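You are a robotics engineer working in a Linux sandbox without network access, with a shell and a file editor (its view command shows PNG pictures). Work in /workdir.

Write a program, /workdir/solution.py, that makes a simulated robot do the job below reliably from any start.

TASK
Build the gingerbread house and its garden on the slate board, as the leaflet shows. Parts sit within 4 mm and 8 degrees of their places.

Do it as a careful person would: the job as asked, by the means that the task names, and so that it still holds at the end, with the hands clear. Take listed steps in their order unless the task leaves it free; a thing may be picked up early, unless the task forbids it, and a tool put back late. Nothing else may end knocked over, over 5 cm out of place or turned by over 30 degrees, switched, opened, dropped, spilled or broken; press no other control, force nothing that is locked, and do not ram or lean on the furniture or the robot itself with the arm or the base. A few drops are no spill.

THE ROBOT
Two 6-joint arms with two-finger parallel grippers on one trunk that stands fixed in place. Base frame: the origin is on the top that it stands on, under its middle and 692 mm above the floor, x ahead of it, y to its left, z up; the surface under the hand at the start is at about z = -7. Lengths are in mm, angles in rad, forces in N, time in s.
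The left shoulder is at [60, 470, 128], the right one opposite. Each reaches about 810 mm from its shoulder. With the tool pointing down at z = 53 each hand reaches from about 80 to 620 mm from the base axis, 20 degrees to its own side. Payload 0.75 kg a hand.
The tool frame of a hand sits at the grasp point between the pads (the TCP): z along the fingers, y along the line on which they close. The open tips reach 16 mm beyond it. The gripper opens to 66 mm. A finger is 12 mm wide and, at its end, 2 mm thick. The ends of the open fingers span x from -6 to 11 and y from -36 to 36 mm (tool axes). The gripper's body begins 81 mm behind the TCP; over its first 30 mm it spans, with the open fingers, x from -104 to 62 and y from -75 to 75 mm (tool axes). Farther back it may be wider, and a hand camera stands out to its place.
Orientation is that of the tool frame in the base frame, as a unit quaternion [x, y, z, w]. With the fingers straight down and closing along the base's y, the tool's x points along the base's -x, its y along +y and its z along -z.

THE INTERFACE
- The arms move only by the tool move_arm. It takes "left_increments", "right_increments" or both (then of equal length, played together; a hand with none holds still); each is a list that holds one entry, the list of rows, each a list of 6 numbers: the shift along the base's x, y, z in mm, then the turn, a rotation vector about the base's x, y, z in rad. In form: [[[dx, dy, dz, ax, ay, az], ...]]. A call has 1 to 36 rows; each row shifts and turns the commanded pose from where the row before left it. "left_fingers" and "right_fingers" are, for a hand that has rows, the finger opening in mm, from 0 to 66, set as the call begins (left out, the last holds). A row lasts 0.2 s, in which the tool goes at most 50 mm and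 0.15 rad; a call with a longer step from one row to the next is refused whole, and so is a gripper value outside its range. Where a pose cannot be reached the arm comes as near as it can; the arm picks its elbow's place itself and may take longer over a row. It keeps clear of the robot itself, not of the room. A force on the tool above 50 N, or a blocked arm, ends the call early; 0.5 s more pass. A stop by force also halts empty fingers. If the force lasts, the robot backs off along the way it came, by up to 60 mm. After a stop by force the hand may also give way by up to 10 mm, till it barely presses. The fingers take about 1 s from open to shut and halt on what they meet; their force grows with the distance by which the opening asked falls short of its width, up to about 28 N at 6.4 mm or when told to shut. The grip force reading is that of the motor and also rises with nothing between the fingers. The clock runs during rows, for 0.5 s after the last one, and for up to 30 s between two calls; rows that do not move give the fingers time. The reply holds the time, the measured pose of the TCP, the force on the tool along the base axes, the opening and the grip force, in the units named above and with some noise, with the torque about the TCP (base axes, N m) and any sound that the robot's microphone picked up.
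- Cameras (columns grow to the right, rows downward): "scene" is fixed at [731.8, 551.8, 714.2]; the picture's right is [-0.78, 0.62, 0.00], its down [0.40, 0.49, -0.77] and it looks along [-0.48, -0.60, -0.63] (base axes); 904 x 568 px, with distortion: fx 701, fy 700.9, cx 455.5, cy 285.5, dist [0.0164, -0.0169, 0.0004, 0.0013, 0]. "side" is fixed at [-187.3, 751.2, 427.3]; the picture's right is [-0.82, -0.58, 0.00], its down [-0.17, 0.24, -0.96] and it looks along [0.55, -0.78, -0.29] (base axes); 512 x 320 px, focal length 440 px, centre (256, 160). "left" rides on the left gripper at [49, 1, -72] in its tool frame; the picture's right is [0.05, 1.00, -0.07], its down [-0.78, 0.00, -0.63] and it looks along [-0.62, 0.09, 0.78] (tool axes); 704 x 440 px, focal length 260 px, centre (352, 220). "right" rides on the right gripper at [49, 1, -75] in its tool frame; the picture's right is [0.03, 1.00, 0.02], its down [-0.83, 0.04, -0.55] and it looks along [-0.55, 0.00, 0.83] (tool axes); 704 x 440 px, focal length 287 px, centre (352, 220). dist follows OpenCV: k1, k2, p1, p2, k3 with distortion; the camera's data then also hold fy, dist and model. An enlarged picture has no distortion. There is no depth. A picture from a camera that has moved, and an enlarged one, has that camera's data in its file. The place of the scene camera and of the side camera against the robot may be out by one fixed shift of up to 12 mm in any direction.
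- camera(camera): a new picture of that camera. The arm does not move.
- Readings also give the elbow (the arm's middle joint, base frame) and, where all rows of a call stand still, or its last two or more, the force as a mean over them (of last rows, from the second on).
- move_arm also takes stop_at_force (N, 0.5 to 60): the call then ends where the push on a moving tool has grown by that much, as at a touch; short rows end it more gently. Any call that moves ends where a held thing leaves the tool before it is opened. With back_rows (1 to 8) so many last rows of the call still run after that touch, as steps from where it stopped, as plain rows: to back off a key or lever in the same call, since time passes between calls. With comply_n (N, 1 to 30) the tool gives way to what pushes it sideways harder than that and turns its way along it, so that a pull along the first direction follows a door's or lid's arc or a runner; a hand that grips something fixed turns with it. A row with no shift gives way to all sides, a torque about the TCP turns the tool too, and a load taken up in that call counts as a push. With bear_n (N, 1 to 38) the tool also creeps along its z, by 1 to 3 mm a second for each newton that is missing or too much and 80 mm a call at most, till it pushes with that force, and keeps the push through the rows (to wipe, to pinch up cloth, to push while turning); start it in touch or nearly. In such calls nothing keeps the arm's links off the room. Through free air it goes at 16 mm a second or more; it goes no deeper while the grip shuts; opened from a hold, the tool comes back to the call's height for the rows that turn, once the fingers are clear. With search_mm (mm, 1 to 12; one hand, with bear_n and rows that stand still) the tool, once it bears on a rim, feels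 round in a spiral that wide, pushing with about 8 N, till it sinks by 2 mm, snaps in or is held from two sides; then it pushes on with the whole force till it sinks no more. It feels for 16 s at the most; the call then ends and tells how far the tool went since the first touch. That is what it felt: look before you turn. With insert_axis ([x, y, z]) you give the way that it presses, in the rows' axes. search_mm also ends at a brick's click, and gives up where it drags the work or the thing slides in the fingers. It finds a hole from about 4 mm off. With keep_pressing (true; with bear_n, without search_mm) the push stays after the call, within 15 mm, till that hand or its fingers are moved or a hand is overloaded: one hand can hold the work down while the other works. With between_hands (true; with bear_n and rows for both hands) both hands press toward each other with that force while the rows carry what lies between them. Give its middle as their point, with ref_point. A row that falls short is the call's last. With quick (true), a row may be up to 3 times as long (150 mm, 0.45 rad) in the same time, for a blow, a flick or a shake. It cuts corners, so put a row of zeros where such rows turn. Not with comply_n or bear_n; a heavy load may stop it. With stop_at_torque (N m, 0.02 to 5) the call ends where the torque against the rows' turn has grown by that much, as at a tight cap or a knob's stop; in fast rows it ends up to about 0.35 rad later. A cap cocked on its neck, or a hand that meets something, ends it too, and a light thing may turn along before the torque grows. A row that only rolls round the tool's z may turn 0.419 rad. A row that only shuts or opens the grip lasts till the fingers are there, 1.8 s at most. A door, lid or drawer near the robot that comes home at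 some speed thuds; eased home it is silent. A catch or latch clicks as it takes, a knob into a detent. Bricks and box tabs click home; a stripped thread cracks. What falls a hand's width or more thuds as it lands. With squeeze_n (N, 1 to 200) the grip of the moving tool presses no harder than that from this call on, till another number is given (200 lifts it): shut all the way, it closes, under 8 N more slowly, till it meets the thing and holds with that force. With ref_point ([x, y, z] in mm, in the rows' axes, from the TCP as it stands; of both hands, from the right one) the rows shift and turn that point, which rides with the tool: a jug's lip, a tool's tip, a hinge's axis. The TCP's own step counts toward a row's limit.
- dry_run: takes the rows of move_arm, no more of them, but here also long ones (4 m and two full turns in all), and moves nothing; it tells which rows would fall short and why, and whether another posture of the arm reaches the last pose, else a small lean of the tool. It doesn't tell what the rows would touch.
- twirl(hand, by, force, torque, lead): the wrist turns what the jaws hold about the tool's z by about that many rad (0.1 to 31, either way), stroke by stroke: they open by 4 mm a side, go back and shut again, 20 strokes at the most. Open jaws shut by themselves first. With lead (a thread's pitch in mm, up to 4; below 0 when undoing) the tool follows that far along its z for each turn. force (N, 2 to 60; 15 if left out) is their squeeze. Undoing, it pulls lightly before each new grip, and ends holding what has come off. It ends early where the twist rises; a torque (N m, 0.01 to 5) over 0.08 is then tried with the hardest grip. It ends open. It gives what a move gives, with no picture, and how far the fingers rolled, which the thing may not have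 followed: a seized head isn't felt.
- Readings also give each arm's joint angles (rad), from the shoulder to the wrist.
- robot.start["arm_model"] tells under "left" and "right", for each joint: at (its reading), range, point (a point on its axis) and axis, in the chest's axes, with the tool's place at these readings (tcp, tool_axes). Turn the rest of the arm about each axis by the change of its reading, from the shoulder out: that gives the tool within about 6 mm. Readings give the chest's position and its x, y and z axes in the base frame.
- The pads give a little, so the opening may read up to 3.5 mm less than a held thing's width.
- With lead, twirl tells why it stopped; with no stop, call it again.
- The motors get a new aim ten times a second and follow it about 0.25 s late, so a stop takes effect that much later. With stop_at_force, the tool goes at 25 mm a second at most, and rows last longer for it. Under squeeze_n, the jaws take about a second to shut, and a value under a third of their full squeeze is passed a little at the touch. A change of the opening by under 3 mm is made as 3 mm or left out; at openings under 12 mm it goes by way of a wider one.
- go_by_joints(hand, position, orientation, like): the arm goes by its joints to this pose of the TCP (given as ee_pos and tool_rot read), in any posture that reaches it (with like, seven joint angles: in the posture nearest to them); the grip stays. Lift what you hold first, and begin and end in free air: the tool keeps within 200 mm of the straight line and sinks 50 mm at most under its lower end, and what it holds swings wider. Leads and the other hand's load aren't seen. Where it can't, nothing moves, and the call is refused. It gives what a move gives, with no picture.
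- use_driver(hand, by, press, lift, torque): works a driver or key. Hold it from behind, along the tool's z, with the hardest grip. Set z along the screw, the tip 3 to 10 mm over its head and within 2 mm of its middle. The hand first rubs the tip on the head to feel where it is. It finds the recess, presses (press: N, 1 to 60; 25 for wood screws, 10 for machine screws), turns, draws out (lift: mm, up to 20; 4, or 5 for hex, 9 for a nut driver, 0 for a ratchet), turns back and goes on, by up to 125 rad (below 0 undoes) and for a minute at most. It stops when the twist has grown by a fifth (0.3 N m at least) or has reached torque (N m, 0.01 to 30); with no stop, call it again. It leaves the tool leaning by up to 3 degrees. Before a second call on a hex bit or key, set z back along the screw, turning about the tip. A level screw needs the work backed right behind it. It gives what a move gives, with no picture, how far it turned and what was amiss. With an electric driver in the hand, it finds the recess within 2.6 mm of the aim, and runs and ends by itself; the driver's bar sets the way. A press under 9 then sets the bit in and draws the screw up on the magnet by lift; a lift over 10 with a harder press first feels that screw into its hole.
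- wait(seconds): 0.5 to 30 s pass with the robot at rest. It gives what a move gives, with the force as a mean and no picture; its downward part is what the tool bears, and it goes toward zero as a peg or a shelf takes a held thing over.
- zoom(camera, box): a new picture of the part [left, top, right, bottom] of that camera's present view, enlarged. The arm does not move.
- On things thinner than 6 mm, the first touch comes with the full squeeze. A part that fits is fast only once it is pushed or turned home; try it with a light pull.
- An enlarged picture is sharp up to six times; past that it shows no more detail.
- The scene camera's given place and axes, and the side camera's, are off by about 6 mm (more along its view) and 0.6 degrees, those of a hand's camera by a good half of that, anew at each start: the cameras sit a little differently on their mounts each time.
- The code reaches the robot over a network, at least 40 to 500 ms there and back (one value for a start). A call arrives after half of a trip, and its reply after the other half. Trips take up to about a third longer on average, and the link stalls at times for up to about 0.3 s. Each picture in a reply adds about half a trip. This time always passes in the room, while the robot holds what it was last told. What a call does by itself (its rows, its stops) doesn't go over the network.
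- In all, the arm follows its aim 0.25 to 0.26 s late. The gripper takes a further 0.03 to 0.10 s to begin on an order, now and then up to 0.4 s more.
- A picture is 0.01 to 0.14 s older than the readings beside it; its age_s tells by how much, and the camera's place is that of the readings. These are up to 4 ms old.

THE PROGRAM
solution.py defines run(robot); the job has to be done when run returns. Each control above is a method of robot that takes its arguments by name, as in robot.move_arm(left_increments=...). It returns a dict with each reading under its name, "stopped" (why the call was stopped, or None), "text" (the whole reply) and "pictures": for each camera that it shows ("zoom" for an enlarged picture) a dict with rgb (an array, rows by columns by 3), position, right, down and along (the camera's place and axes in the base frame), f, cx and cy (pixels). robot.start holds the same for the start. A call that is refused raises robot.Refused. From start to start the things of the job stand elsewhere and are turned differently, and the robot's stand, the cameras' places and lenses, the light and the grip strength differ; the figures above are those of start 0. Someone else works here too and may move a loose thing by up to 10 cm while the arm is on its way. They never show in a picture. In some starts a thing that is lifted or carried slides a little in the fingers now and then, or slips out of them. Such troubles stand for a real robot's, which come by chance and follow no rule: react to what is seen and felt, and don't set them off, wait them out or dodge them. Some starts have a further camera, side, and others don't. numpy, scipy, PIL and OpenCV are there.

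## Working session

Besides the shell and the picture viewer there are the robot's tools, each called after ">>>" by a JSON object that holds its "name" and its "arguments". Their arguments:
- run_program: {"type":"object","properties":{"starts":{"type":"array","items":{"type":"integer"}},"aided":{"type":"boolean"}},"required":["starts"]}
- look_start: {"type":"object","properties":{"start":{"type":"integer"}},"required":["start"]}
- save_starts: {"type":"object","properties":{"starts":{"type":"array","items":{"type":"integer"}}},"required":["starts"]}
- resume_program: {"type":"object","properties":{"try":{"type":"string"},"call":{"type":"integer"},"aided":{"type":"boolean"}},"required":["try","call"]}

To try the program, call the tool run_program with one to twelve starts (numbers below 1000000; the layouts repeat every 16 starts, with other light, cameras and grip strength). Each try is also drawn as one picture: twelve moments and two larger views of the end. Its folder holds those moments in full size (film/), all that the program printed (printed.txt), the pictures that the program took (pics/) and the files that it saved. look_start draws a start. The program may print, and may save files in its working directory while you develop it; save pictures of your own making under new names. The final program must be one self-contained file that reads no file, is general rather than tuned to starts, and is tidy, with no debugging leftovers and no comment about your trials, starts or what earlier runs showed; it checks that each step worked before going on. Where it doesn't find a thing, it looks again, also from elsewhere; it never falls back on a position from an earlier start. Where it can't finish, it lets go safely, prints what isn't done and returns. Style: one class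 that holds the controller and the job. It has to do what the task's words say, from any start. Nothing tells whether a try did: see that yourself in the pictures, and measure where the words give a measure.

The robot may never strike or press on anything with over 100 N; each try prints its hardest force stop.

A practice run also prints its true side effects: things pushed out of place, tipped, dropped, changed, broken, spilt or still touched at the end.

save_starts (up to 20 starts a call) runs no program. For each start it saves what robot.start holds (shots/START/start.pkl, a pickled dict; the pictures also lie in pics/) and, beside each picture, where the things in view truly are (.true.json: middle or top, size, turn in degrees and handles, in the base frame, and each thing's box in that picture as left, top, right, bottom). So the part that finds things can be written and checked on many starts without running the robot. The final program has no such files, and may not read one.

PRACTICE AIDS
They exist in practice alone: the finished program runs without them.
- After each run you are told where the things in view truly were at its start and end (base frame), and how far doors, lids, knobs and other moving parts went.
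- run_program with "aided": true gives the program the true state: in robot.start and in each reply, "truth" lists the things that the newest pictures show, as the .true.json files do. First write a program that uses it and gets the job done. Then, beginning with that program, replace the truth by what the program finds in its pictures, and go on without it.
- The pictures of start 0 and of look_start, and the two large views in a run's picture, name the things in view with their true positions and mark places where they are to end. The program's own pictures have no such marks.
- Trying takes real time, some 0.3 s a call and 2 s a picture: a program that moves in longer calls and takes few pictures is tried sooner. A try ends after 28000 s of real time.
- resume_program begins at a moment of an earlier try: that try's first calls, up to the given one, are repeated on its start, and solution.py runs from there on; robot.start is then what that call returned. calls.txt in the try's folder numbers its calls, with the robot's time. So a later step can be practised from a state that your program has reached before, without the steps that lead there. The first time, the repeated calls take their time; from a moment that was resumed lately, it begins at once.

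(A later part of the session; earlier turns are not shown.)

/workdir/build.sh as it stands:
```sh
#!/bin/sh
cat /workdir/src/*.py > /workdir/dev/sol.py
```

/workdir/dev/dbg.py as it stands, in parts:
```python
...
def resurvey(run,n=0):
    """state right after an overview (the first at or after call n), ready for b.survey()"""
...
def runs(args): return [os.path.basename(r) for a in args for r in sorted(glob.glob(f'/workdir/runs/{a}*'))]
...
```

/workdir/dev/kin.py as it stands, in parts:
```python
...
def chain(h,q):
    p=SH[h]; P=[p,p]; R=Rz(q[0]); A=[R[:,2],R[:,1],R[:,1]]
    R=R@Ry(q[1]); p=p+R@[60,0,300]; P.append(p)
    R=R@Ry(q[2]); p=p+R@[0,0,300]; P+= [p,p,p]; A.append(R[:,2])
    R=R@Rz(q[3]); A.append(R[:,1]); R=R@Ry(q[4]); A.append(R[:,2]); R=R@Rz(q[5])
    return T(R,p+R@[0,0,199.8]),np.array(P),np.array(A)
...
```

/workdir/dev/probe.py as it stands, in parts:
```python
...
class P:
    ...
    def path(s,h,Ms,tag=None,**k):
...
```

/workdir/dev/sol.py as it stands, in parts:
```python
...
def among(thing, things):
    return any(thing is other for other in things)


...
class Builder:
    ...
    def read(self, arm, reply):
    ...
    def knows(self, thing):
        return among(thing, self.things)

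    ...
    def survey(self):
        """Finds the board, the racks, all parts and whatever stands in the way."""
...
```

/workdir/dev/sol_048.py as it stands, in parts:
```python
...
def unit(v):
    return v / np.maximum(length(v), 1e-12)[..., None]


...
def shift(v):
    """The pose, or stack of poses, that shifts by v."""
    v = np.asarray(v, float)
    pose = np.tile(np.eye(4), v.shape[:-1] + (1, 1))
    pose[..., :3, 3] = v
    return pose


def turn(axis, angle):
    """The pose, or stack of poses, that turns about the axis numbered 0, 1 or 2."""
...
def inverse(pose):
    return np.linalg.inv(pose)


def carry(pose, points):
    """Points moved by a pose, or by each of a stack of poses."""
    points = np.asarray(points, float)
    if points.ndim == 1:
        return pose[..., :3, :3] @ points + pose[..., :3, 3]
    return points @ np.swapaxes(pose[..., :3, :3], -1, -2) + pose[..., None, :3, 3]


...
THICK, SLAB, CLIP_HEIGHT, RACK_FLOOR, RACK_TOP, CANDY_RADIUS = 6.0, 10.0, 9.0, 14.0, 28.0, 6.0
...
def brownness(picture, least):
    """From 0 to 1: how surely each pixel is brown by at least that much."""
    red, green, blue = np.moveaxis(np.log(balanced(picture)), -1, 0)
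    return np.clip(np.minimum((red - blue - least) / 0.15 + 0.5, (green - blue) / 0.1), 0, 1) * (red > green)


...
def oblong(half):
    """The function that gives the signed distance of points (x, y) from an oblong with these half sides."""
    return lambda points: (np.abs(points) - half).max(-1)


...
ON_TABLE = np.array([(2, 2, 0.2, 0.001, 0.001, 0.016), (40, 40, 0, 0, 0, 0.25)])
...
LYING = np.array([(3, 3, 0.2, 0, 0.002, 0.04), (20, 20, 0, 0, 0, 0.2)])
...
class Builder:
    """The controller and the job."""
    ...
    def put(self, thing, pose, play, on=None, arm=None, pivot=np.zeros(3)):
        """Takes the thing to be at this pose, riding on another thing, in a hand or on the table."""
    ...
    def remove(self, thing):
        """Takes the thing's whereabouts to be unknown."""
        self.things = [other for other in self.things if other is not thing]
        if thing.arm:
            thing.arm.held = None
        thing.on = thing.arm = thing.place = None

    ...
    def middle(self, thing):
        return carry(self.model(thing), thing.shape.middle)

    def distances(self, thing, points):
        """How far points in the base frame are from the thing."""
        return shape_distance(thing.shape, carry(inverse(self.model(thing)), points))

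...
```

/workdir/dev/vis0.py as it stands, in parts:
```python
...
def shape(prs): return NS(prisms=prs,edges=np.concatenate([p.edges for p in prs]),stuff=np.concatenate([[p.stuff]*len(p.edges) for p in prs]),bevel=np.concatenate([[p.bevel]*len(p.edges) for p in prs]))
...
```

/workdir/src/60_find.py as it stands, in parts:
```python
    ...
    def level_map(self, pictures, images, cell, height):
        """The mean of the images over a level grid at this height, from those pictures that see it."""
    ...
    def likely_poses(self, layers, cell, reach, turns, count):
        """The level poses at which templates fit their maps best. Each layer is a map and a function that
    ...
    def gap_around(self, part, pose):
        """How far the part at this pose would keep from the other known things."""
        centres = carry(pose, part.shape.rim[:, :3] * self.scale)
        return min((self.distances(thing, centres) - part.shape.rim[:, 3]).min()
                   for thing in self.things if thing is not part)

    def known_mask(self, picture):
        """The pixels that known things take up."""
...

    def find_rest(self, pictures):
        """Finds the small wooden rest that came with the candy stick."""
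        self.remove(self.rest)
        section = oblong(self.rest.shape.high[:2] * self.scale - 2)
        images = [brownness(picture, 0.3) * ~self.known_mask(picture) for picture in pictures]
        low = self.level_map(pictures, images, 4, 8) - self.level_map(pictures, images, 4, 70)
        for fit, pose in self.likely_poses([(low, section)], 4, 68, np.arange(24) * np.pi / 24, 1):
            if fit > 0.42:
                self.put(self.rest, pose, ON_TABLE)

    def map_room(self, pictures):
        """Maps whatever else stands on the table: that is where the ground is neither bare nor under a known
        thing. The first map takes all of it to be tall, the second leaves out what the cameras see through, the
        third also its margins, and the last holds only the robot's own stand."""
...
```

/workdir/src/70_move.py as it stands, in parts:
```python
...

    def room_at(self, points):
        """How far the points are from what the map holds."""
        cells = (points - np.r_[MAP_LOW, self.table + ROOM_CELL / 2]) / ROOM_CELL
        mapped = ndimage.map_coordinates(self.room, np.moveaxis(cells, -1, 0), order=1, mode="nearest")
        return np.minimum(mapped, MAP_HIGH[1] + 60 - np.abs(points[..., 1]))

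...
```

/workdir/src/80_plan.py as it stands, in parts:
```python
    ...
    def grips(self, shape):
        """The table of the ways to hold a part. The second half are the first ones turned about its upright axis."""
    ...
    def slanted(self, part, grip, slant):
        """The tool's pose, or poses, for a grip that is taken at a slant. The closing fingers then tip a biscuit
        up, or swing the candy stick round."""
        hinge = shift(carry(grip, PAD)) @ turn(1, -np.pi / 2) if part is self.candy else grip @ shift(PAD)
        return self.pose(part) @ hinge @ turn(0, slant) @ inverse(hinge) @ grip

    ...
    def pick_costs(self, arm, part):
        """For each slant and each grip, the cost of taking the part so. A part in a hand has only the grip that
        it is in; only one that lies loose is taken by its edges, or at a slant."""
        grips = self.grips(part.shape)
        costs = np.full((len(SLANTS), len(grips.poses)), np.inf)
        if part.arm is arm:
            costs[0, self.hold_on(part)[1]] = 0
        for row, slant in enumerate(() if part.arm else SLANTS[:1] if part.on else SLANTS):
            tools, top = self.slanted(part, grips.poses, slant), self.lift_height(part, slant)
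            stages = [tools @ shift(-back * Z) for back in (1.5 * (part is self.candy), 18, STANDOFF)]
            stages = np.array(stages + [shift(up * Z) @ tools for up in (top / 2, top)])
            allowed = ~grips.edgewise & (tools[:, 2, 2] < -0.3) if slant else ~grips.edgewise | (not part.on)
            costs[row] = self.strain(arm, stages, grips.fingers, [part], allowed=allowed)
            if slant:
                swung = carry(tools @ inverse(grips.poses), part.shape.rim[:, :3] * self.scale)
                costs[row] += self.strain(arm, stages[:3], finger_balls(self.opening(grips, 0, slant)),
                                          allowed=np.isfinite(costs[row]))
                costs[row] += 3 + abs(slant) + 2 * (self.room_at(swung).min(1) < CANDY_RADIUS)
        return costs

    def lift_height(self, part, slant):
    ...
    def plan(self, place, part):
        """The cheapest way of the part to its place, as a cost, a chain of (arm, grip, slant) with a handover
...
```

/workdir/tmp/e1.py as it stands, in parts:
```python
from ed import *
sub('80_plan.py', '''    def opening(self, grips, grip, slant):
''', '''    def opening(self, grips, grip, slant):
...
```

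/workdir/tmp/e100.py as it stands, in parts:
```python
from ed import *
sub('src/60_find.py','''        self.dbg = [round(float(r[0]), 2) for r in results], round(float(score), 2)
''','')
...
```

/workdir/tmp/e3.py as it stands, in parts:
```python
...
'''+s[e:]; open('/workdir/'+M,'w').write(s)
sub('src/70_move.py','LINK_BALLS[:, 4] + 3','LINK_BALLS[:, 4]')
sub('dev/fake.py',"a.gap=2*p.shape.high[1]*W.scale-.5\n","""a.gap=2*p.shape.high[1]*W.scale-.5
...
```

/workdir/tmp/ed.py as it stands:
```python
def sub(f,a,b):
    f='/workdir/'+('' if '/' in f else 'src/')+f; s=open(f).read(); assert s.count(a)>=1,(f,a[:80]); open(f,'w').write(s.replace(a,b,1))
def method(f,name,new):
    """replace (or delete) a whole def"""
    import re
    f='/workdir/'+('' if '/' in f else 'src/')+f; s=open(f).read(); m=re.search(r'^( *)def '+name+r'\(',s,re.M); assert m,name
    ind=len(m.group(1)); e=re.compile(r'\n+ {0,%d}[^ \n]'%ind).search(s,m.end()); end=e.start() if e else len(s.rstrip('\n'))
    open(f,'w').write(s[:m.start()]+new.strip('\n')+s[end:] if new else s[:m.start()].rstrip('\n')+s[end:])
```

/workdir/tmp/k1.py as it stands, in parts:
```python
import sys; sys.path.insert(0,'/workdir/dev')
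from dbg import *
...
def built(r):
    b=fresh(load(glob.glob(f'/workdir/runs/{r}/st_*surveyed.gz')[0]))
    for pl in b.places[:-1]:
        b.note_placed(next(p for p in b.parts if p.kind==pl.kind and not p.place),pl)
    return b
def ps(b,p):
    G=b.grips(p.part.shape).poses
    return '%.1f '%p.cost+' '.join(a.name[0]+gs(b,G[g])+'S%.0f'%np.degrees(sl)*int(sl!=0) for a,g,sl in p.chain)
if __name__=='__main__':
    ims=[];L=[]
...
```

View /workdir/tmp/m.png

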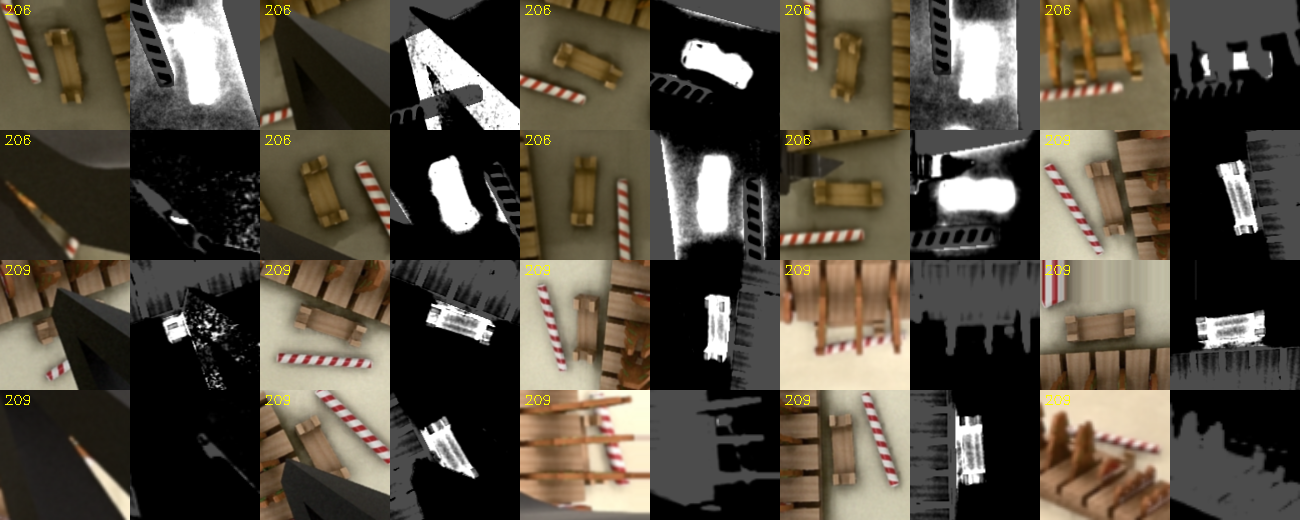

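```bash
cd /workdir/tmp && cat > e2.py <<'EOF'
from ed import *
method('60_find.py','find_rest','''
    def find_rest(self, pictures):
        """Finds the small wooden rest that came with the candy stick, as a low brown oblong."""
        self.remove(self.rest)
        section = oblong(self.rest.shape.high[:2] * self.scale - 2)
        unknown = [~self.known_mask(picture) for picture in pictures]
        images = [brownness(picture, 0.3) * mask for picture, mask in zip(pictures, unknown)]
        low = self.level_map(pictures, images, 4, 8) / np.maximum(self.level_map(pictures, unknown, 4, 8), 0.6)
        low -= self.level_map(pictures, images, 4, 70) ** 2
        for fit, pose in self.likely_poses([(low, section)], 4, 68, np.arange(24) * np.pi / 24, 1):
            if fit > 0.52:
                self.put(self.rest, pose, ON_TABLE)
''')
sub('70_move.py','''    def room_at(self, points):
        """How far the points are from what the map holds."""
''','''    def room_at(self, points, room=None):
        """How far the points are from what the present map holds, or another one."""
        room = self.room if room is None else room
''')
sub('70_move.py','ndimage.map_coordinates(self.room, ','ndimage.map_coordinates(room, ')
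sub('80_plan.py','''                swung = carry(tools @ inverse(grips.poses), part.shape.rim[:, :3] * self.scale)
''','')
sub('80_plan.py','''                costs[row] += 3 + abs(slant) + 2 * (self.room_at(swung).min(1) < CANDY_RADIUS)
        return costs
''','''                costs[row] += 3 + abs(slant) + self.swing_costs(part, grips.poses, slant)
        return costs

    def swing_costs(self, part, grips, slant):
        """For each grip taken at this slant, the cost of what the part meets as it swings. The candy stick, which
        swings along the table, may brush the robot's stand but must not sweep anything away."""
        rim = part.shape.rim[:, :3] * self.scale
        swept = np.array([carry(self.slanted(part, grips, share * slant) @ inverse(grips), rim)
                          for share in np.linspace(0, 1, 4)])
        mapped = self.room_at(swept)
        free = np.where(mapped < self.room_at(swept, self.rooms[-1]), mapped, np.inf)
        for thing in self.things:
            if thing is not part:
                free = np.minimum(free, self.distances(thing, swept))
        sweeps = free.min((0, 2)) < min(free[0].min(), CANDY_RADIUS) - 3
        return np.where(sweeps & (part is self.candy), np.inf, 2 * (mapped[-1].min(1) < CANDY_RADIUS))
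''')
EOF
python3 e2.py && cd .. && ./build.sh && cat > tmp/k5.py <<'EOF'
import sys; sys.path.insert(0,'/workdir/dev')
from k1 import *
import sol_048, types, collections
def first(b):
    for i,b.room in enumerate(b.rooms):
        p=b.plan(b.places[-1],b.candy)
        if np.isfinite(p.cost): return i,p
    return 9,None
def job(r):
    b=built(r); rng=np.random.default_rng(1); start=b.pose(b.candy); C=collections.Counter(); lines=[]
    yaw=np.arctan2(start[1,0],start[0,0]); n=0
    while n<22:
        if n:
            pose=shift(np.r_[start[:2,3]+rng.uniform(40,100)*unit(rng.normal(size=2)),b.table])@turn(2,yaw+rng.uniform(-.6,.6))
            b.room=b.rooms[1]
            if b.gap_around(b.candy,pose)<3 or b.room_at(carry(pose,b.candy.shape.rim[:,:3])).min()<6: continue
            b.put(b.candy,pose,LYING,pivot=b.candy.pivot)
        n+=1
        i,p=first(b)
        b.pick_costs=types.MethodType(sol_048.Builder.pick_costs,b); j,q=first(b); del b.pick_costs
        key=lambda i,p:'%d%s'%(i,'S' if p and p.chain[0][2] else '')
        C[key(j,q),key(i,p)]+=1
        if n==1 or i>=2: lines.append('   %s old %d %s -> new %d %s'%(b.middle(b.candy)[:2].round(),j,q and ps(b,q),i,p and ps(b,p)))
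    print(r[-3:],dict(C),*['\n'+l for l in lines],flush=True)
if __name__=='__main__':
    for r in runs(['050'])[int(sys.argv[1])::2]: job(r)
EOF
(OMP_NUM_THREADS=1 python3 tmp/k5.py 0 > tmp/o1 2>&1 & OMP_NUM_THREADS=1 python3 tmp/k5.py 1 > tmp/o2 2>&1; wait); cat tmp/o1 tmp/o2
```

```text
193 {('0', '0'): 22} 
   [ 364. -347.] old 0 6.7 r50,10/10 l0,10/-60f -> new 0 6.7 r50,10/10 l0,10/-60f
196 {('0', '0'): 22} 
   [ 218. -346.] old 0 4.3 r0,10/-40f -> new 0 4.3 r0,10/-40f
204 {('0', '0'): 19, ('0S', '0S'): 2, ('9', '9'): 1} 
   [ 199. -306.] old 0 4.5 r30,10/0 -> new 0 4.5 r30,10/0 
   [ 116. -342.] old 9 None -> new 9 None
207 {('0', '0'): 17, ('0S', '0S'): 1, ('2', '2'): 3, ('2S', '2S'): 1} 
   [ 248. -453.] old 0 4.9 r50,10/40 -> new 0 4.9 r50,10/40 
   [ 250. -531.] old 2 7.6 r0,10/0f l50,10/60 -> new 2 7.6 r0,10/0f l50,10/60 
   [ 275. -512.] old 2 4.9 r50,10/40 -> new 2 4.9 r50,10/40 
   [ 255. -543.] old 2 10.2 r30,10/40S40 -> new 2 10.2 r30,10/40S40 
   [ 264. -546.] old 2 4.9 r50,10/40 -> new 2 4.9 r50,10/40
195 {('0', '0'): 22} 
   [ 274. -417.] old 0 3.6 r0,9/0 -> new 0 3.6 r0,9/0
198 {('0', '0'): 20, ('0S', '9'): 2} 
   [ 308. -308.] old 0 4.2 r0,10/10 -> new 0 4.2 r0,10/10 
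   [ 237. -301.] old 0 9.8 r-50,10/0fS25 -> new 9 None 
   [ 370. -287.] old 0 11.4 r-50,10/-30fS55 -> new 9 None
206 {('0S', '1'): 2, ('0S', '0S'): 5, ('0S', '1S'): 2, ('0', '0'): 12, ('1', '1'): 1} 
   [ 319. -379.] old 0 15.1 r-15,10/-30fS55 l30,10/60 -> new 1 7.1 r-30,9/-10f l0,10/60
209 {('0S', '1'): 1, ('0', '0'): 17, ('0S', '0S'): 4} 
   [ 364. -343.] old 0 14.5 r50,10/30S-55 l0,10/-60f -> new 1 6.6 r50,10/0 l0,10/-60f
```

```bash
cd /workdir/tmp && cat > e3.py <<'EOF'
from ed import *
method('80_plan.py','swing_costs','''
    def swing_costs(self, grips, slant):
        """For each grip taken at this slant, the cost of what the candy stick meets as it swings round. It may
        brush the board, a rack or the robot's stand, but nothing that it could sweep away."""
        rim, firm = self.candy.shape.rim[:, :3] * self.scale, [self.board] + self.racks
        swept = np.array([carry(self.slanted(self.candy, grips, share * slant) @ inverse(grips), rim)
                          for share in np.linspace(0, 1, 4)])

        def meets(gaps, things):
            gaps = np.min([gaps] + [self.distances(thing, swept) for thing in things], 0)
            return gaps.min((0, 2)) < min(gaps[0].min(), CANDY_RADIUS) - 3

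        stand, mapped = self.room_at(swept, self.rooms[-1]), self.room_at(swept)
        light = [thing for thing in self.things if not among(thing, firm + [self.candy])]
        return np.where(meets(np.where(mapped < stand, mapped, np.inf), light), np.inf, 2 * meets(stand, firm))
''')
sub('80_plan.py','self.swing_costs(part, grips.poses, slant)','(self.swing_costs(grips.poses, slant) if part is self.candy else 0)')
EOF
python3 e3.py && cd .. && ./build.sh && awk 'length>120' dev/sol.py; diff dev/sol_048.py dev/sol.py; (OMP_NUM_THREADS=1 python3 tmp/k5.py 0 > tmp/o1 2>&1 & OMP_NUM_THREADS=1 python3 tmp/k5.py 1 > tmp/o2 2>&1; wait); cat tmp/o1 tmp/o2 | grep -v "old 2"; python3 - <<'EOF'
import sys; sys.path.insert(0,'/workdir/dev')
from dbg import *
for r in runs(['050']):
    b,P=resurvey(r); b.survey(); print(r[-3:], b.knows(b.rest) and b.middle(b.rest))
EOF
```

```text
1347c1347
<         """Finds the small wooden rest that came with the candy stick."""
---
>         """Finds the small wooden rest that came with the candy stick, as a low brown oblong."""
1350,1351c1350,1353
<         images = [brownness(picture, 0.3) * ~self.known_mask(picture) for picture in pictures]
<         low = self.level_map(pictures, images, 4, 8) - self.level_map(pictures, images, 4, 70)
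---
>         unknown = [~self.known_mask(picture) for picture in pictures]
>         images = [brownness(picture, 0.3) * mask for picture, mask in zip(pictures, unknown)]
>         low = self.level_map(pictures, images, 4, 8) / np.maximum(self.level_map(pictures, unknown, 4, 8), 0.6)
>         low -= self.level_map(pictures, images, 4, 70) ** 2
1353c1355
<             if fit > 0.42:
---
>             if fit > 0.52:
1513,1514c1515,1517
<     def room_at(self, points):
<         """How far the points are from what the map holds."""
---
>     def room_at(self, points, room=None):
>         """How far the points are from what the present map holds, or another one."""
>         room = self.room if room is None else room
1516c1519
<         mapped = ndimage.map_coordinates(self.room, np.moveaxis(cells, -1, 0), order=1, mode="nearest")
---
>         mapped = ndimage.map_coordinates(room, np.moveaxis(cells, -1, 0), order=1, mode="nearest")
1733d1735
<                 swung = carry(tools @ inverse(grips.poses), part.shape.rim[:, :3] * self.scale)
1736c1738
<                 costs[row] += 3 + abs(slant) + 2 * (self.room_at(swung).min(1) < CANDY_RADIUS)
---
>                 costs[row] += 3 + abs(slant) + (self.swing_costs(grips.poses, slant) if part is self.candy else 0)
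1737a1740,1754
> 
>     def swing_costs(self, grips, slant):
>         """For each grip taken at this slant, the cost of what the candy stick meets as it swings round. It may
>         brush the board, a rack or the robot's stand, but nothing that it could sweep away."""
>         rim, firm = self.candy.shape.rim[:, :3] * self.scale, [self.board] + self.racks
>         swept = np.array([carry(self.slanted(self.candy, grips, share * slant) @ inverse(grips), rim)
>                           for share in np.linspace(0, 1, 4)])
> 
>         def meets(gaps, things):
>             gaps = np.min([gaps] + [self.distances(thing, swept) for thing in things], 0)
>             return gaps.min((0, 2)) < min(gaps[0].min(), CANDY_RADIUS) - 3
> 
>         stand, mapped = self.room_at(swept, self.rooms[-1]), self.room_at(swept)
>         light = [thing for thing in self.things if not among(thing, firm + [self.candy])]
>         return np.where(meets(np.where(mapped < stand, mapped, np.inf), light), np.inf, 2 * meets(stand, firm))
193 {('0', '0'): 22} 
   [ 364. -347.] old 0 6.7 r50,10/10 l0,10/-60f -> new 0 6.7 r50,10/10 l0,10/-60f
196 {('0', '0'): 22} 
   [ 218. -346.] old 0 4.3 r0,10/-40f -> new 0 4.3 r0,10/-40f
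204 {('0', '0'): 19, ('0S', '0S'): 2, ('9', '9'): 1} 
   [ 199. -306.] old 0 4.5 r30,10/0 -> new 0 4.5 r30,10/0 
   [ 116. -342.] old 9 None -> new 9 None
207 {('0', '0'): 17, ('0S', '0S'): 1, ('2', '2'): 3, ('2S', '2S'): 1} 
   [ 248. -453.] old 0 4.9 r50,10/40 -> new 0 4.9 r50,10/40 
195 {('0', '0'): 22} 
   [ 274. -417.] old 0 3.6 r0,9/0 -> new 0 3.6 r0,9/0
198 {('0', '0'): 20, ('0S', '0S'): 2} 
   [ 308. -308.] old 0 4.2 r0,10/10 -> new 0 4.2 r0,10/10
206 {('0S', '1'): 2, ('0S', '0S'): 5, ('0S', '1S'): 2, ('0', '0'): 12, ('1', '1'): 1} 
   [ 319. -379.] old 0 15.1 r-15,10/-30fS55 l30,10/60 -> new 1 7.1 r-30,9/-10f l0,10/60
209 {('0S', '1'): 1, ('0', '0'): 17, ('0S', '0S'): 4} 
   [ 364. -343.] old 0 14.5 r50,10/30S-55 l0,10/-60f -> new 1 6.6 r50,10/0 l0,10/-60f
193 [ 348.  -296.     5.4]
195 [ 292.  -352.     9.3]
196 [ 348. -364.    2.]
198 [ 324.  -368.     2.6]
204 [ 160.  -276.     1.2]
206 [ 372.  -324.     5.8]
207 [ 224.  -364.     4.1]
209 [ 348.  -292.     5.6]
```

```bash
cd /workdir && ./build.sh && cp dev/sol.py solution.py && cp solution.py dev/sol_051.py && rm -rf dev/src_051 && cp -r src dev/src_051; python3 -c "import ast;ast.parse(open('solution.py').read())"
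```

```text
(no output)
```

>>> {"name": "run_program", "arguments": {"starts": [206,209,212,213,214,215,216,217,218,219]}}

```text
start 206: the program ran to its end; ended at 1133 s after 754 calls; force stops 0; side effects: none; picture: runs/051_start206/film.png
truly, at the start (base frame, mm): slate board middle [249.0, 94.0, 2.0], turned -111.0 degrees; gingerbread side wall middle [243.0, 419.0, 47.0], turned 97.0 degrees; gingerbread side wall middle [286.0, 424.0, 47.0], turned 97.0 degrees; gingerbread gable middle [416.0, 441.0, 75.0], turned 97.0 degrees; gingerbread gable middle [373.0, 436.0, 75.0], turned -83.0 degrees; gingerbread lower tree half middle [376.0, -192.0, 49.0], turned 102.0 degrees; gingerbread lower tree half middle [297.0, -209.0, 49.0], turned -78.0 degrees; gingerbread upper tree half middle [336.0, -201.0, 49.0], turned -78.0 degrees; gingerbread upper tree half middle [416.0, -184.0, 49.0], turned 102.0 degrees; gingerbread fence middle [177.0, -235.0, 27.0], turned 102.0 degrees; gingerbread fence middle [217.0, -227.0, 27.0], turned 102.0 degrees; gingerbread toadstool middle [257.0, -218.0, 30.0], turned 102.0 degrees; gingerbread roof panel middle [330.0, 430.0, 51.0], turned -83.0 degrees; gingerbread roof panel middle [460.0, 447.0, 51.0], turned -83.0 degrees; candy stick middle [319.0, -379.0, -2.0], turned 6.0 degrees; narrow biscuit rack middle [297.0, -209.0, 7.0], turned -78.0 degrees
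truly, at the end (base frame, mm): slate board middle [249.0, 94.0, 2.0], turned -111.0 degrees; gingerbread side wall middle [270.0, 34.0, 43.0], turned -21.0 degrees; gingerbread side wall middle [305.0, 125.0, 43.0], turned -21.0 degrees; gingerbread gable middle [336.0, 61.0, 71.0], turned 69.0 degrees; gingerbread gable middle [238.0, 99.0, 71.0], turned 69.0 degrees; gingerbread lower tree half middle [240.0, 217.0, 45.0], turned 69.0 degrees; gingerbread lower tree half middle [160.0, 8.0, 45.0], turned -111.0 degrees; gingerbread upper tree half middle [161.0, 9.0, 45.0], turned 159.0 degrees; gingerbread upper tree half middle [240.0, 217.0, 45.0], turned 160.0 degrees; gingerbread fence middle [171.0, 198.0, 23.0], turned 69.0 degrees; gingerbread fence middle [123.0, 69.0, 23.0], turned -111.0 degrees; gingerbread toadstool middle [206.0, 156.0, 26.0], turned 69.0 degrees; gingerbread roof panel middle [275.0, 48.0, 110.0], turned -21.0 degrees; gingerbread roof panel middle [298.0, 113.0, 110.0], turned -21.0 degrees; candy stick middle [287.0, 80.0, 147.0], turned -21.0 degrees; stick rest middle [364.0, -321.0, 4.0], turned -89.0 degrees
All parts are in their places.

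start 209: the program ran to its end; ended at 982 s after 760 calls; force stops 0; side effects: none; picture: runs/051_start209/film.png
truly, at the start (base frame, mm): slate board middle [323.0, 74.0, 3.0], turned -96.0 degrees; gingerbread side wall middle [269.0, 426.0, 49.0], turned 109.0 degrees; gingerbread side wall middle [312.0, 440.0, 49.0], turned 109.0 degrees; gingerbread gable middle [439.0, 483.0, 78.0], turned 109.0 degrees; gingerbread gable middle [482.0, 497.0, 78.0], turned 109.0 degrees; gingerbread lower tree half middle [304.0, -214.0, 51.0], turned 94.0 degrees; gingerbread lower tree half middle [387.0, -208.0, 51.0], turned -86.0 degrees; gingerbread upper tree half middle [346.0, -211.0, 51.0], turned -86.0 degrees; gingerbread upper tree half middle [429.0, -205.0, 51.0], turned 94.0 degrees; gingerbread fence middle [179.0, -223.0, 28.0], turned 94.0 degrees; gingerbread fence middle [221.0, -220.0, 28.0], turned 94.0 degrees; gingerbread toadstool middle [262.0, -217.0, 32.0], turned 94.0 degrees; gingerbread roof panel middle [354.0, 454.0, 53.0], turned 109.0 degrees; gingerbread roof panel middle [397.0, 468.0, 53.0], turned 109.0 degrees; candy stick middle [358.0, -346.0, -1.0], turned 20.0 degrees; narrow biscuit rack middle [304.0, -214.0, 7.0], turned -86.0 degrees
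truly, at the end (base frame, mm): slate board middle [323.0, 74.0, 3.0], turned -96.0 degrees; gingerbread side wall middle [369.0, 120.0, 45.0], turned -6.0 degrees; gingerbread side wall middle [359.0, 21.0, 45.0], turned -6.0 degrees; gingerbread gable middle [310.0, 76.0, 74.0], turned 84.0 degrees; gingerbread gable middle [418.0, 65.0, 74.0], turned -96.0 degrees; gingerbread lower tree half middle [257.0, -35.0, 47.0], turned 84.0 degrees; gingerbread lower tree half middle [280.0, 193.0, 47.0], turned -96.0 degrees; gingerbread upper tree half middle [281.0, 193.0, 47.0], turned -6.0 degrees; gingerbread upper tree half middle [257.0, -34.0, 47.0], turned -6.0 degrees; gingerbread fence middle [217.0, 156.0, 24.0], turned 84.0 degrees; gingerbread fence middle [203.0, 15.0, 24.0], turned -96.0 degrees; gingerbread toadstool middle [263.0, 125.0, 28.0], turned 84.0 degrees; gingerbread roof panel middle [368.0, 106.0, 114.0], turned 174.0 degrees; gingerbread roof panel middle [362.0, 35.0, 114.0], turned 174.0 degrees; candy stick middle [366.0, 70.0, 152.0], turned -6.0 degrees; stick rest middle [340.0, -295.0, 5.0], turned -84.0 degrees
All parts are in their places.

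start 212: the program ran to its end; ended at 1120 s after 779 calls; force stops 0; side effects: none; picture: runs/051_start212/film.png
truly, at the start (base frame, mm): slate board middle [245.0, 96.0, 1.0], turned 98.0 degrees; gingerbread side wall middle [345.0, 401.0, 47.0], turned -73.0 degrees; gingerbread side wall middle [260.0, 376.0, 47.0], turned 107.0 degrees; gingerbread gable middle [387.0, 414.0, 75.0], turned 107.0 degrees; gingerbread gable middle [430.0, 426.0, 75.0], turned 107.0 degrees; gingerbread lower tree half middle [399.0, -222.0, 49.0], turned 89.0 degrees; gingerbread lower tree half middle [358.0, -221.0, 49.0], turned 89.0 degrees; gingerbread upper tree half middle [316.0, -220.0, 49.0], turned 89.0 degrees; gingerbread upper tree half middle [440.0, -222.0, 49.0], turned 89.0 degrees; gingerbread fence middle [193.0, -218.0, 26.0], turned 89.0 degrees; gingerbread fence middle [234.0, -219.0, 26.0], turned 89.0 degrees; gingerbread toadstool middle [275.0, -219.0, 30.0], turned 89.0 degrees; gingerbread roof panel middle [302.0, 388.0, 51.0], turned 107.0 degrees; gingerbread roof panel middle [217.0, 363.0, 51.0], turned -73.0 degrees; candy stick middle [216.0, -344.0, -3.0], turned -31.0 degrees; narrow biscuit rack middle [316.0, -220.0, 5.0], turned -91.0 degrees
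truly, at the end (base frame, mm): slate board middle [245.0, 96.0, 1.0], turned 98.0 degrees; gingerbread side wall middle [211.0, 41.0, 43.0], turned -173.0 degrees; gingerbread side wall middle [198.0, 139.0, 43.0], turned -173.0 degrees; gingerbread gable middle [151.0, 82.0, 71.0], turned 97.0 degrees; gingerbread gable middle [257.0, 96.0, 71.0], turned -83.0 degrees; gingerbread lower tree half middle [283.0, 215.0, 45.0], turned 98.0 degrees; gingerbread lower tree half middle [314.0, -9.0, 45.0], turned 97.0 degrees; gingerbread upper tree half middle [283.0, 215.0, 45.0], turned -172.0 degrees; gingerbread upper tree half middle [313.0, -9.0, 45.0], turned 7.0 degrees; gingerbread fence middle [347.0, 180.0, 22.0], turned 98.0 degrees; gingerbread fence middle [366.0, 41.0, 22.0], turned -82.0 degrees; gingerbread toadstool middle [315.0, 62.0, 26.0], turned 98.0 degrees; gingerbread roof panel middle [211.0, 55.0, 110.0], turned -173.0 degrees; gingerbread roof panel middle [199.0, 124.0, 110.0], turned -173.0 degrees; candy stick middle [204.0, 89.0, 148.0], turned -173.0 degrees; wide biscuit rack middle [323.0, 395.0, 5.0], turned -73.0 degrees
Trouble: the candy stick is not where it was
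All parts are in their places.

start 213: the program ran to its end; ended at 1253 s after 1044 calls; force stops 0; side effects: none; picture: runs/051_start213/film.png
truly, at the start (base frame, mm): slate board middle [301.0, -78.0, 4.0], turned -73.0 degrees; gingerbread side wall middle [129.0, 252.0, 48.0], turned 80.0 degrees; gingerbread side wall middle [170.0, 245.0, 48.0], turned 80.0 degrees; gingerbread gable middle [294.0, 223.0, 74.0], turned 80.0 degrees; gingerbread gable middle [335.0, 216.0, 74.0], turned 80.0 degrees; gingerbread lower tree half middle [350.0, -330.0, 50.0], turned 95.0 degrees; gingerbread lower tree half middle [466.0, -319.0, 50.0], turned -85.0 degrees; gingerbread upper tree half middle [428.0, -323.0, 50.0], turned 95.0 degrees; gingerbread upper tree half middle [389.0, -326.0, 50.0], turned -85.0 degrees; gingerbread fence middle [234.0, -340.0, 28.0], turned 95.0 degrees; gingerbread fence middle [273.0, -337.0, 28.0], turned 95.0 degrees; gingerbread toadstool middle [311.0, -316.0, 32.0], turned 95.0 degrees; gingerbread roof panel middle [211.0, 238.0, 52.0], turned 80.0 degrees; gingerbread roof panel middle [252.0, 231.0, 52.0], turned 80.0 degrees; candy stick middle [127.0, -272.0, 1.0], turned -8.0 degrees; rooibos box middle [539.0, -30.0, 50.0], turned 121.0 degrees
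truly, at the end (base frame, mm): slate board middle [301.0, -77.0, 4.0], turned -73.0 degrees; gingerbread side wall middle [324.0, -21.0, 44.0], turned 17.0 degrees; gingerbread side wall middle [352.0, -110.0, 44.0], turned 17.0 degrees; gingerbread gable middle [386.0, -51.0, 71.0], turned 107.0 degrees; gingerbread gable middle [290.0, -81.0, 71.0], turned 107.0 degrees; gingerbread lower tree half middle [221.0, 11.0, 46.0], turned -73.0 degrees; gingerbread lower tree half middle [285.0, -193.0, 46.0], turned 107.0 degrees; gingerbread upper tree half middle [285.0, -193.0, 46.0], turned -162.0 degrees; gingerbread upper tree half middle [222.0, 11.0, 46.0], turned 17.0 degrees; gingerbread fence middle [182.0, -45.0, 24.0], turned 107.0 degrees; gingerbread fence middle [221.0, -170.0, 24.0], turned 107.0 degrees; gingerbread toadstool middle [232.0, -56.0, 28.0], turned -73.0 degrees; gingerbread roof panel middle [328.0, -34.0, 107.0], turned 17.0 degrees; gingerbread roof panel middle [347.0, -98.0, 107.0], turned -163.0 degrees; candy stick middle [338.0, -66.0, 143.0], turned 17.0 degrees; hob cream bottle middle [344.0, -446.0, 110.0], turned 82.0 degrees
Trouble: an arm was stopped: stopped in row 5 (right hand): the held thing left the tool; the commanded pose is now the measured one
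Trouble: the upper tree half is not where it was
Trouble: an arm was stopped: stopped in row 9 (right hand): the held thing left the tool; the commanded pose is now the measured one
Trouble: a part that was in its place has shifted
All parts are in their places.

start 214: the program ran to its end; ended at 874 s after 682 calls; force stops 0; side effects: none; picture: runs/051_start214/film.png
truly, at the start (base frame, mm): slate board middle [233.0, 16.0, -1.0], turned -87.0 degrees; gingerbread side wall middle [230.0, 277.0, 41.0], turned -82.0 degrees; gingerbread side wall middle [270.0, 283.0, 41.0], turned 98.0 degrees; gingerbread gable middle [310.0, 288.0, 67.0], turned 98.0 degrees; gingerbread gable middle [150.0, 266.0, 67.0], turned -82.0 degrees; gingerbread lower tree half middle [309.0, -231.0, 43.0], turned 99.0 degrees; gingerbread lower tree half middle [346.0, -225.0, 43.0], turned 99.0 degrees; gingerbread upper tree half middle [383.0, -218.0, 43.0], turned 99.0 degrees; gingerbread upper tree half middle [420.0, -212.0, 43.0], turned 99.0 degrees; gingerbread fence middle [198.0, -249.0, 22.0], turned 99.0 degrees; gingerbread fence middle [235.0, -243.0, 22.0], turned 99.0 degrees; gingerbread toadstool middle [272.0, -237.0, 25.0], turned 99.0 degrees; gingerbread roof panel middle [351.0, 294.0, 45.0], turned 98.0 degrees; gingerbread roof panel middle [190.0, 272.0, 45.0], turned 98.0 degrees; candy stick middle [306.0, -312.0, -4.0], turned -180.0 degrees; narrow biscuit rack middle [309.0, -231.0, 3.0], turned -81.0 degrees
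truly, at the end (base frame, mm): slate board middle [233.0, 16.0, -1.0], turned -87.0 degrees; gingerbread side wall middle [268.0, 63.0, 37.0], turned -177.0 degrees; gingerbread side wall middle [273.0, -27.0, 37.0], turned 3.0 degrees; gingerbread gable middle [221.0, 15.0, 63.0], turned 93.0 degrees; gingerbread gable middle [320.0, 21.0, 63.0], turned 93.0 degrees; gingerbread lower tree half middle [190.0, -89.0, 39.0], turned -87.0 degrees; gingerbread lower tree half middle [179.0, 116.0, 39.0], turned 93.0 degrees; gingerbread upper tree half middle [191.0, -89.0, 39.0], turned -177.0 degrees; gingerbread upper tree half middle [180.0, 116.0, 39.0], turned 3.0 degrees; gingerbread fence middle [128.0, 74.0, 18.0], turned 93.0 degrees; gingerbread fence middle [134.0, -53.0, 18.0], turned 94.0 degrees; gingerbread toadstool middle [172.0, 53.0, 22.0], turned 93.0 degrees; gingerbread roof panel middle [272.0, -14.0, 99.0], turned -177.0 degrees; gingerbread roof panel middle [267.0, 50.0, 99.0], turned 3.0 degrees; candy stick middle [270.0, 18.0, 133.0], turned 3.0 degrees; wide biscuit rack middle [250.0, 280.0, 3.0], turned -82.0 degrees
All parts are in their places.

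start 215: the program ran to its end; ended at 913 s after 722 calls; force stops 0; side effects: none; picture: runs/051_start215/film.png
truly, at the start (base frame, mm): slate board middle [298.0, -59.0, 5.0], turned 175.0 degrees; gingerbread side wall middle [273.0, 297.0, 48.0], turned 73.0 degrees; gingerbread side wall middle [390.0, 260.0, 48.0], turned 73.0 degrees; gingerbread gable middle [429.0, 248.0, 74.0], turned 73.0 degrees; gingerbread gable middle [468.0, 236.0, 74.0], turned 73.0 degrees; gingerbread lower tree half middle [450.0, -314.0, 50.0], turned 72.0 degrees; gingerbread lower tree half middle [413.0, -303.0, 50.0], turned 72.0 degrees; gingerbread upper tree half middle [377.0, -291.0, 50.0], turned 72.0 degrees; gingerbread upper tree half middle [486.0, -326.0, 50.0], turned 72.0 degrees; gingerbread fence middle [268.0, -257.0, 29.0], turned 72.0 degrees; gingerbread fence middle [304.0, -268.0, 29.0], turned 72.0 degrees; gingerbread toadstool middle [341.0, -280.0, 32.0], turned 72.0 degrees; gingerbread roof panel middle [351.0, 272.0, 52.0], turned 73.0 degrees; gingerbread roof panel middle [312.0, 285.0, 52.0], turned 73.0 degrees; candy stick middle [143.0, -289.0, 2.0], turned 31.0 degrees; wide biscuit rack middle [370.0, 266.0, 10.0], turned -107.0 degrees
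truly, at the end (base frame, mm): slate board middle [298.0, -59.0, 5.0], turned 175.0 degrees; gingerbread side wall middle [249.0, -93.0, 44.0], turned -95.0 degrees; gingerbread side wall middle [341.0, -101.0, 44.0], turned -95.0 degrees; gingerbread gable middle [299.0, -48.0, 70.0], turned -5.0 degrees; gingerbread gable middle [291.0, -146.0, 70.0], turned 175.0 degrees; gingerbread lower tree half middle [406.0, -18.0, 46.0], turned -5.0 degrees; gingerbread lower tree half middle [197.0, 0.0, 46.0], turned -5.0 degrees; gingerbread upper tree half middle [406.0, -18.0, 46.0], turned -95.0 degrees; gingerbread upper tree half middle [197.0, 0.0, 46.0], turned -95.0 degrees; gingerbread fence middle [371.0, 38.0, 25.0], turned 175.0 degrees; gingerbread fence middle [242.0, 49.0, 25.0], turned 175.0 degrees; gingerbread toadstool middle [343.0, -4.0, 28.0], turned 175.0 degrees; gingerbread roof panel middle [263.0, -94.0, 107.0], turned -95.0 degrees; gingerbread roof panel middle [328.0, -100.0, 107.0], turned -95.0 degrees; candy stick middle [295.0, -97.0, 141.0], turned 85.0 degrees; pepper mill middle [347.0, 458.0, 89.0], turned -110.0 degrees
All parts are in their places.

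start 216: the program ran to its end; ended at 795 s after 709 calls; force stops 0; side effects: none; picture: runs/051_start216/film.png
truly, at the start (base frame, mm): slate board middle [431.0, 82.0, 1.0], turned -94.0 degrees; gingerbread side wall middle [370.0, 395.0, 47.0], turned -112.0 degrees; gingerbread side wall middle [329.0, 411.0, 47.0], turned -112.0 degrees; gingerbread gable middle [411.0, 379.0, 75.0], turned 68.0 degrees; gingerbread gable middle [452.0, 363.0, 75.0], turned 68.0 degrees; gingerbread lower tree half middle [453.0, -176.0, 49.0], turned -89.0 degrees; gingerbread lower tree half middle [412.0, -177.0, 49.0], turned 91.0 degrees; gingerbread upper tree half middle [371.0, -178.0, 49.0], turned -89.0 degrees; gingerbread upper tree half middle [494.0, -175.0, 49.0], turned 92.0 degrees; gingerbread fence middle [249.0, -181.0, 27.0], turned 91.0 degrees; gingerbread fence middle [290.0, -180.0, 27.0], turned 91.0 degrees; gingerbread toadstool middle [330.0, -179.0, 30.0], turned 91.0 degrees; gingerbread roof panel middle [288.0, 428.0, 51.0], turned -112.0 degrees; gingerbread roof panel middle [247.0, 444.0, 51.0], turned -112.0 degrees; candy stick middle [153.0, -81.0, -2.0], turned 71.0 degrees; narrow biscuit rack middle [371.0, -178.0, 6.0], turned -89.0 degrees
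truly, at the end (base frame, mm): slate board middle [431.0, 82.0, 1.0], turned -94.0 degrees; gingerbread side wall middle [469.0, 30.0, 43.0], turned 176.0 degrees; gingerbread side wall middle [475.0, 128.0, 43.0], turned -4.0 degrees; gingerbread gable middle [419.0, 82.0, 71.0], turned -94.0 degrees; gingerbread gable middle [525.0, 75.0, 71.0], turned 87.0 degrees; gingerbread lower tree half middle [372.0, -26.0, 45.0], turned -94.0 degrees; gingerbread lower tree half middle [385.0, 198.0, 45.0], turned -94.0 degrees; gingerbread upper tree half middle [372.0, -26.0, 45.0], turned 177.0 degrees; gingerbread upper tree half middle [384.0, 198.0, 45.0], turned -3.0 degrees; gingerbread fence middle [317.0, 20.0, 22.0], turned 86.0 degrees; gingerbread fence middle [326.0, 158.0, 22.0], turned 86.0 degrees; gingerbread toadstool middle [371.0, 129.0, 26.0], turned 87.0 degrees; gingerbread roof panel middle [469.0, 44.0, 110.0], turned -4.0 degrees; gingerbread roof panel middle [474.0, 113.0, 110.0], turned 176.0 degrees; candy stick middle [467.0, 79.0, 147.0], turned 176.0 degrees; stick rest middle [341.0, -349.0, 3.0], turned -82.0 degrees
All parts are in their places.

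start 217: the program ran to its end; ended at 827 s after 720 calls; force stops 0; side effects: none; picture: runs/051_start217/film.png
truly, at the start (base frame, mm): slate board middle [256.0, -51.0, 1.0], turned 162.0 degrees; gingerbread side wall middle [319.0, 283.0, 46.0], turned -87.0 degrees; gingerbread side wall middle [276.0, 281.0, 46.0], turned -87.0 degrees; gingerbread gable middle [362.0, 285.0, 73.0], turned 93.0 degrees; gingerbread gable middle [406.0, 287.0, 73.0], turned 93.0 degrees; gingerbread lower tree half middle [590.0, -303.0, 48.0], turned -84.0 degrees; gingerbread lower tree half middle [550.0, -308.0, 48.0], turned -84.0 degrees; gingerbread upper tree half middle [470.0, -316.0, 48.0], turned 96.0 degrees; gingerbread upper tree half middle [510.0, -312.0, 48.0], turned 96.0 degrees; gingerbread fence middle [349.0, -330.0, 26.0], turned 96.0 degrees; gingerbread fence middle [389.0, -325.0, 26.0], turned 96.0 degrees; gingerbread toadstool middle [429.0, -321.0, 29.0], turned 96.0 degrees; gingerbread roof panel middle [189.0, 278.0, 50.0], turned 93.0 degrees; gingerbread roof panel middle [232.0, 279.0, 50.0], turned 93.0 degrees; candy stick middle [296.0, -387.0, -3.0], turned 87.0 degrees; narrow biscuit rack middle [470.0, -316.0, 5.0], turned -84.0 degrees
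truly, at the end (base frame, mm): slate board middle [258.0, -52.0, 1.0], turned 163.0 degrees; gingerbread side wall middle [292.0, -105.0, 42.0], turned 72.0 degrees; gingerbread side wall middle [199.0, -76.0, 42.0], turned 72.0 degrees; gingerbread gable middle [230.0, -141.0, 69.0], turned 162.0 degrees; gingerbread gable middle [262.0, -41.0, 69.0], turned 162.0 degrees; gingerbread lower tree half middle [379.0, -34.0, 44.0], turned 163.0 degrees; gingerbread lower tree half middle [167.0, 32.0, 44.0], turned -17.0 degrees; gingerbread upper tree half middle [380.0, -34.0, 44.0], turned 72.0 degrees; gingerbread upper tree half middle [167.0, 32.0, 44.0], turned 72.0 degrees; gingerbread fence middle [356.0, 31.0, 22.0], turned 163.0 degrees; gingerbread fence middle [225.0, 72.0, 22.0], turned 163.0 degrees; gingerbread toadstool middle [317.0, -5.0, 25.0], turned 163.0 degrees; gingerbread roof panel middle [213.0, -80.0, 108.0], turned -108.0 degrees; gingerbread roof panel middle [279.0, -102.0, 108.0], turned -108.0 degrees; candy stick middle [246.0, -90.0, 145.0], turned 72.0 degrees; wide biscuit rack middle [297.0, 282.0, 5.0], turned -87.0 degrees
All parts are in their places.

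start 218: the program ran to its end; ended at 1004 s after 705 calls; force stops 0; side effects: none; picture: runs/051_start218/film.png
truly, at the start (base frame, mm): slate board middle [335.0, -4.0, 0.0], turned -174.0 degrees; gingerbread side wall middle [311.0, -316.0, 47.0], turned 108.0 degrees; gingerbread side wall middle [353.0, -302.0, 47.0], turned -72.0 degrees; gingerbread gable middle [481.0, -262.0, 75.0], turned 108.0 degrees; gingerbread gable middle [523.0, -248.0, 75.0], turned 108.0 degrees; gingerbread lower tree half middle [269.0, 314.0, 49.0], turned 94.0 degrees; gingerbread lower tree half middle [310.0, 317.0, 49.0], turned 94.0 degrees; gingerbread upper tree half middle [351.0, 319.0, 49.0], turned 94.0 degrees; gingerbread upper tree half middle [393.0, 322.0, 49.0], turned 94.0 degrees; gingerbread fence middle [144.0, 306.0, 26.0], turned 94.0 degrees; gingerbread fence middle [186.0, 308.0, 26.0], turned 94.0 degrees; gingerbread toadstool middle [227.0, 311.0, 29.0], turned -83.0 degrees; gingerbread roof panel middle [396.0, -289.0, 51.0], turned 108.0 degrees; gingerbread roof panel middle [438.0, -275.0, 51.0], turned -72.0 degrees; candy stick middle [281.0, -454.0, -3.0], turned 17.0 degrees; narrow biscuit rack middle [269.0, 314.0, 5.0], turned -86.0 degrees
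truly, at the end (base frame, mm): slate board middle [335.0, -4.0, 0.0], turned -174.0 degrees; gingerbread side wall middle [290.0, -51.0, 42.0], turned -84.0 degrees; gingerbread side wall middle [389.0, -41.0, 42.0], turned 96.0 degrees; gingerbread gable middle [344.0, -99.0, 71.0], turned 6.0 degrees; gingerbread gable middle [334.0, 8.0, 71.0], turned 6.0 degrees; gingerbread lower tree half middle [217.0, 38.0, 44.0], turned 6.0 degrees; gingerbread lower tree half middle [443.0, 61.0, 44.0], turned 6.0 degrees; gingerbread upper tree half middle [216.0, 37.0, 44.0], turned 96.0 degrees; gingerbread upper tree half middle [443.0, 60.0, 44.0], turned 96.0 degrees; gingerbread fence middle [393.0, 115.0, 22.0], turned 6.0 degrees; gingerbread fence middle [254.0, 100.0, 22.0], turned 6.0 degrees; gingerbread toadstool middle [372.0, 64.0, 25.0], turned -174.0 degrees; gingerbread roof panel middle [374.0, -42.0, 110.0], turned 96.0 degrees; gingerbread roof panel middle [304.0, -50.0, 110.0], turned -84.0 degrees; candy stick middle [339.0, -46.0, 148.0], turned 96.0 degrees; narrow biscuit rack middle [267.0, 314.0, 5.0], turned -86.0 degrees
All parts are in their places.

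start 219: the program ran to its end; ended at 751 s after 766 calls; force stops 0; side effects: none; picture: runs/051_start219/film.png
truly, at the start (base frame, mm): slate board middle [279.0, -49.0, 9.0], turned -100.0 degrees; gingerbread side wall middle [185.0, 270.0, 53.0], turned 85.0 degrees; gingerbread side wall middle [227.0, 266.0, 53.0], turned 85.0 degrees; gingerbread gable middle [353.0, 255.0, 80.0], turned 85.0 degrees; gingerbread gable middle [395.0, 251.0, 80.0], turned 85.0 degrees; gingerbread lower tree half middle [386.0, -337.0, 55.0], turned 77.0 degrees; gingerbread lower tree half middle [349.0, -328.0, 55.0], turned 76.0 degrees; gingerbread upper tree half middle [424.0, -347.0, 55.0], turned 76.0 degrees; gingerbread upper tree half middle [311.0, -318.0, 55.0], turned 76.0 degrees; gingerbread fence middle [197.0, -289.0, 33.0], turned 76.0 degrees; gingerbread fence middle [235.0, -299.0, 33.0], turned 76.0 degrees; gingerbread toadstool middle [273.0, -309.0, 36.0], turned 76.0 degrees; gingerbread roof panel middle [269.0, 262.0, 57.0], turned 85.0 degrees; gingerbread roof panel middle [311.0, 259.0, 57.0], turned 85.0 degrees; candy stick middle [395.0, -460.0, 6.0], turned -63.0 degrees; wide biscuit rack middle [290.0, 261.0, 14.0], turned -95.0 degrees
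truly, at the end (base frame, mm): slate board middle [279.0, -49.0, 9.0], turned -100.0 degrees; gingerbread side wall middle [325.0, -8.0, 49.0], turned -10.0 degrees; gingerbread side wall middle [310.0, -101.0, 49.0], turned -9.0 degrees; gingerbread gable middle [368.0, -63.0, 76.0], turned 80.0 degrees; gingerbread gable middle [268.0, -46.0, 76.0], turned 80.0 degrees; gingerbread lower tree half middle [212.0, -146.0, 51.0], turned 80.0 degrees; gingerbread lower tree half middle [246.0, 65.0, 51.0], turned -100.0 degrees; gingerbread upper tree half middle [247.0, 65.0, 51.0], turned 170.0 degrees; gingerbread upper tree half middle [212.0, -147.0, 51.0], turned 170.0 degrees; gingerbread fence middle [187.0, 34.0, 29.0], turned 80.0 degrees; gingerbread fence middle [165.0, -97.0, 29.0], turned 80.0 degrees; gingerbread toadstool middle [226.0, 2.0, 33.0], turned 80.0 degrees; gingerbread roof panel middle [325.0, -22.0, 113.0], turned -10.0 degrees; gingerbread roof panel middle [312.0, -87.0, 113.0], turned 170.0 degrees; candy stick middle [317.0, -54.0, 148.0], turned 170.0 degrees; narrow biscuit rack middle [311.0, -318.0, 14.0], turned -104.0 degrees
Trouble: the upper tree half stuck
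All parts are in their places.
```

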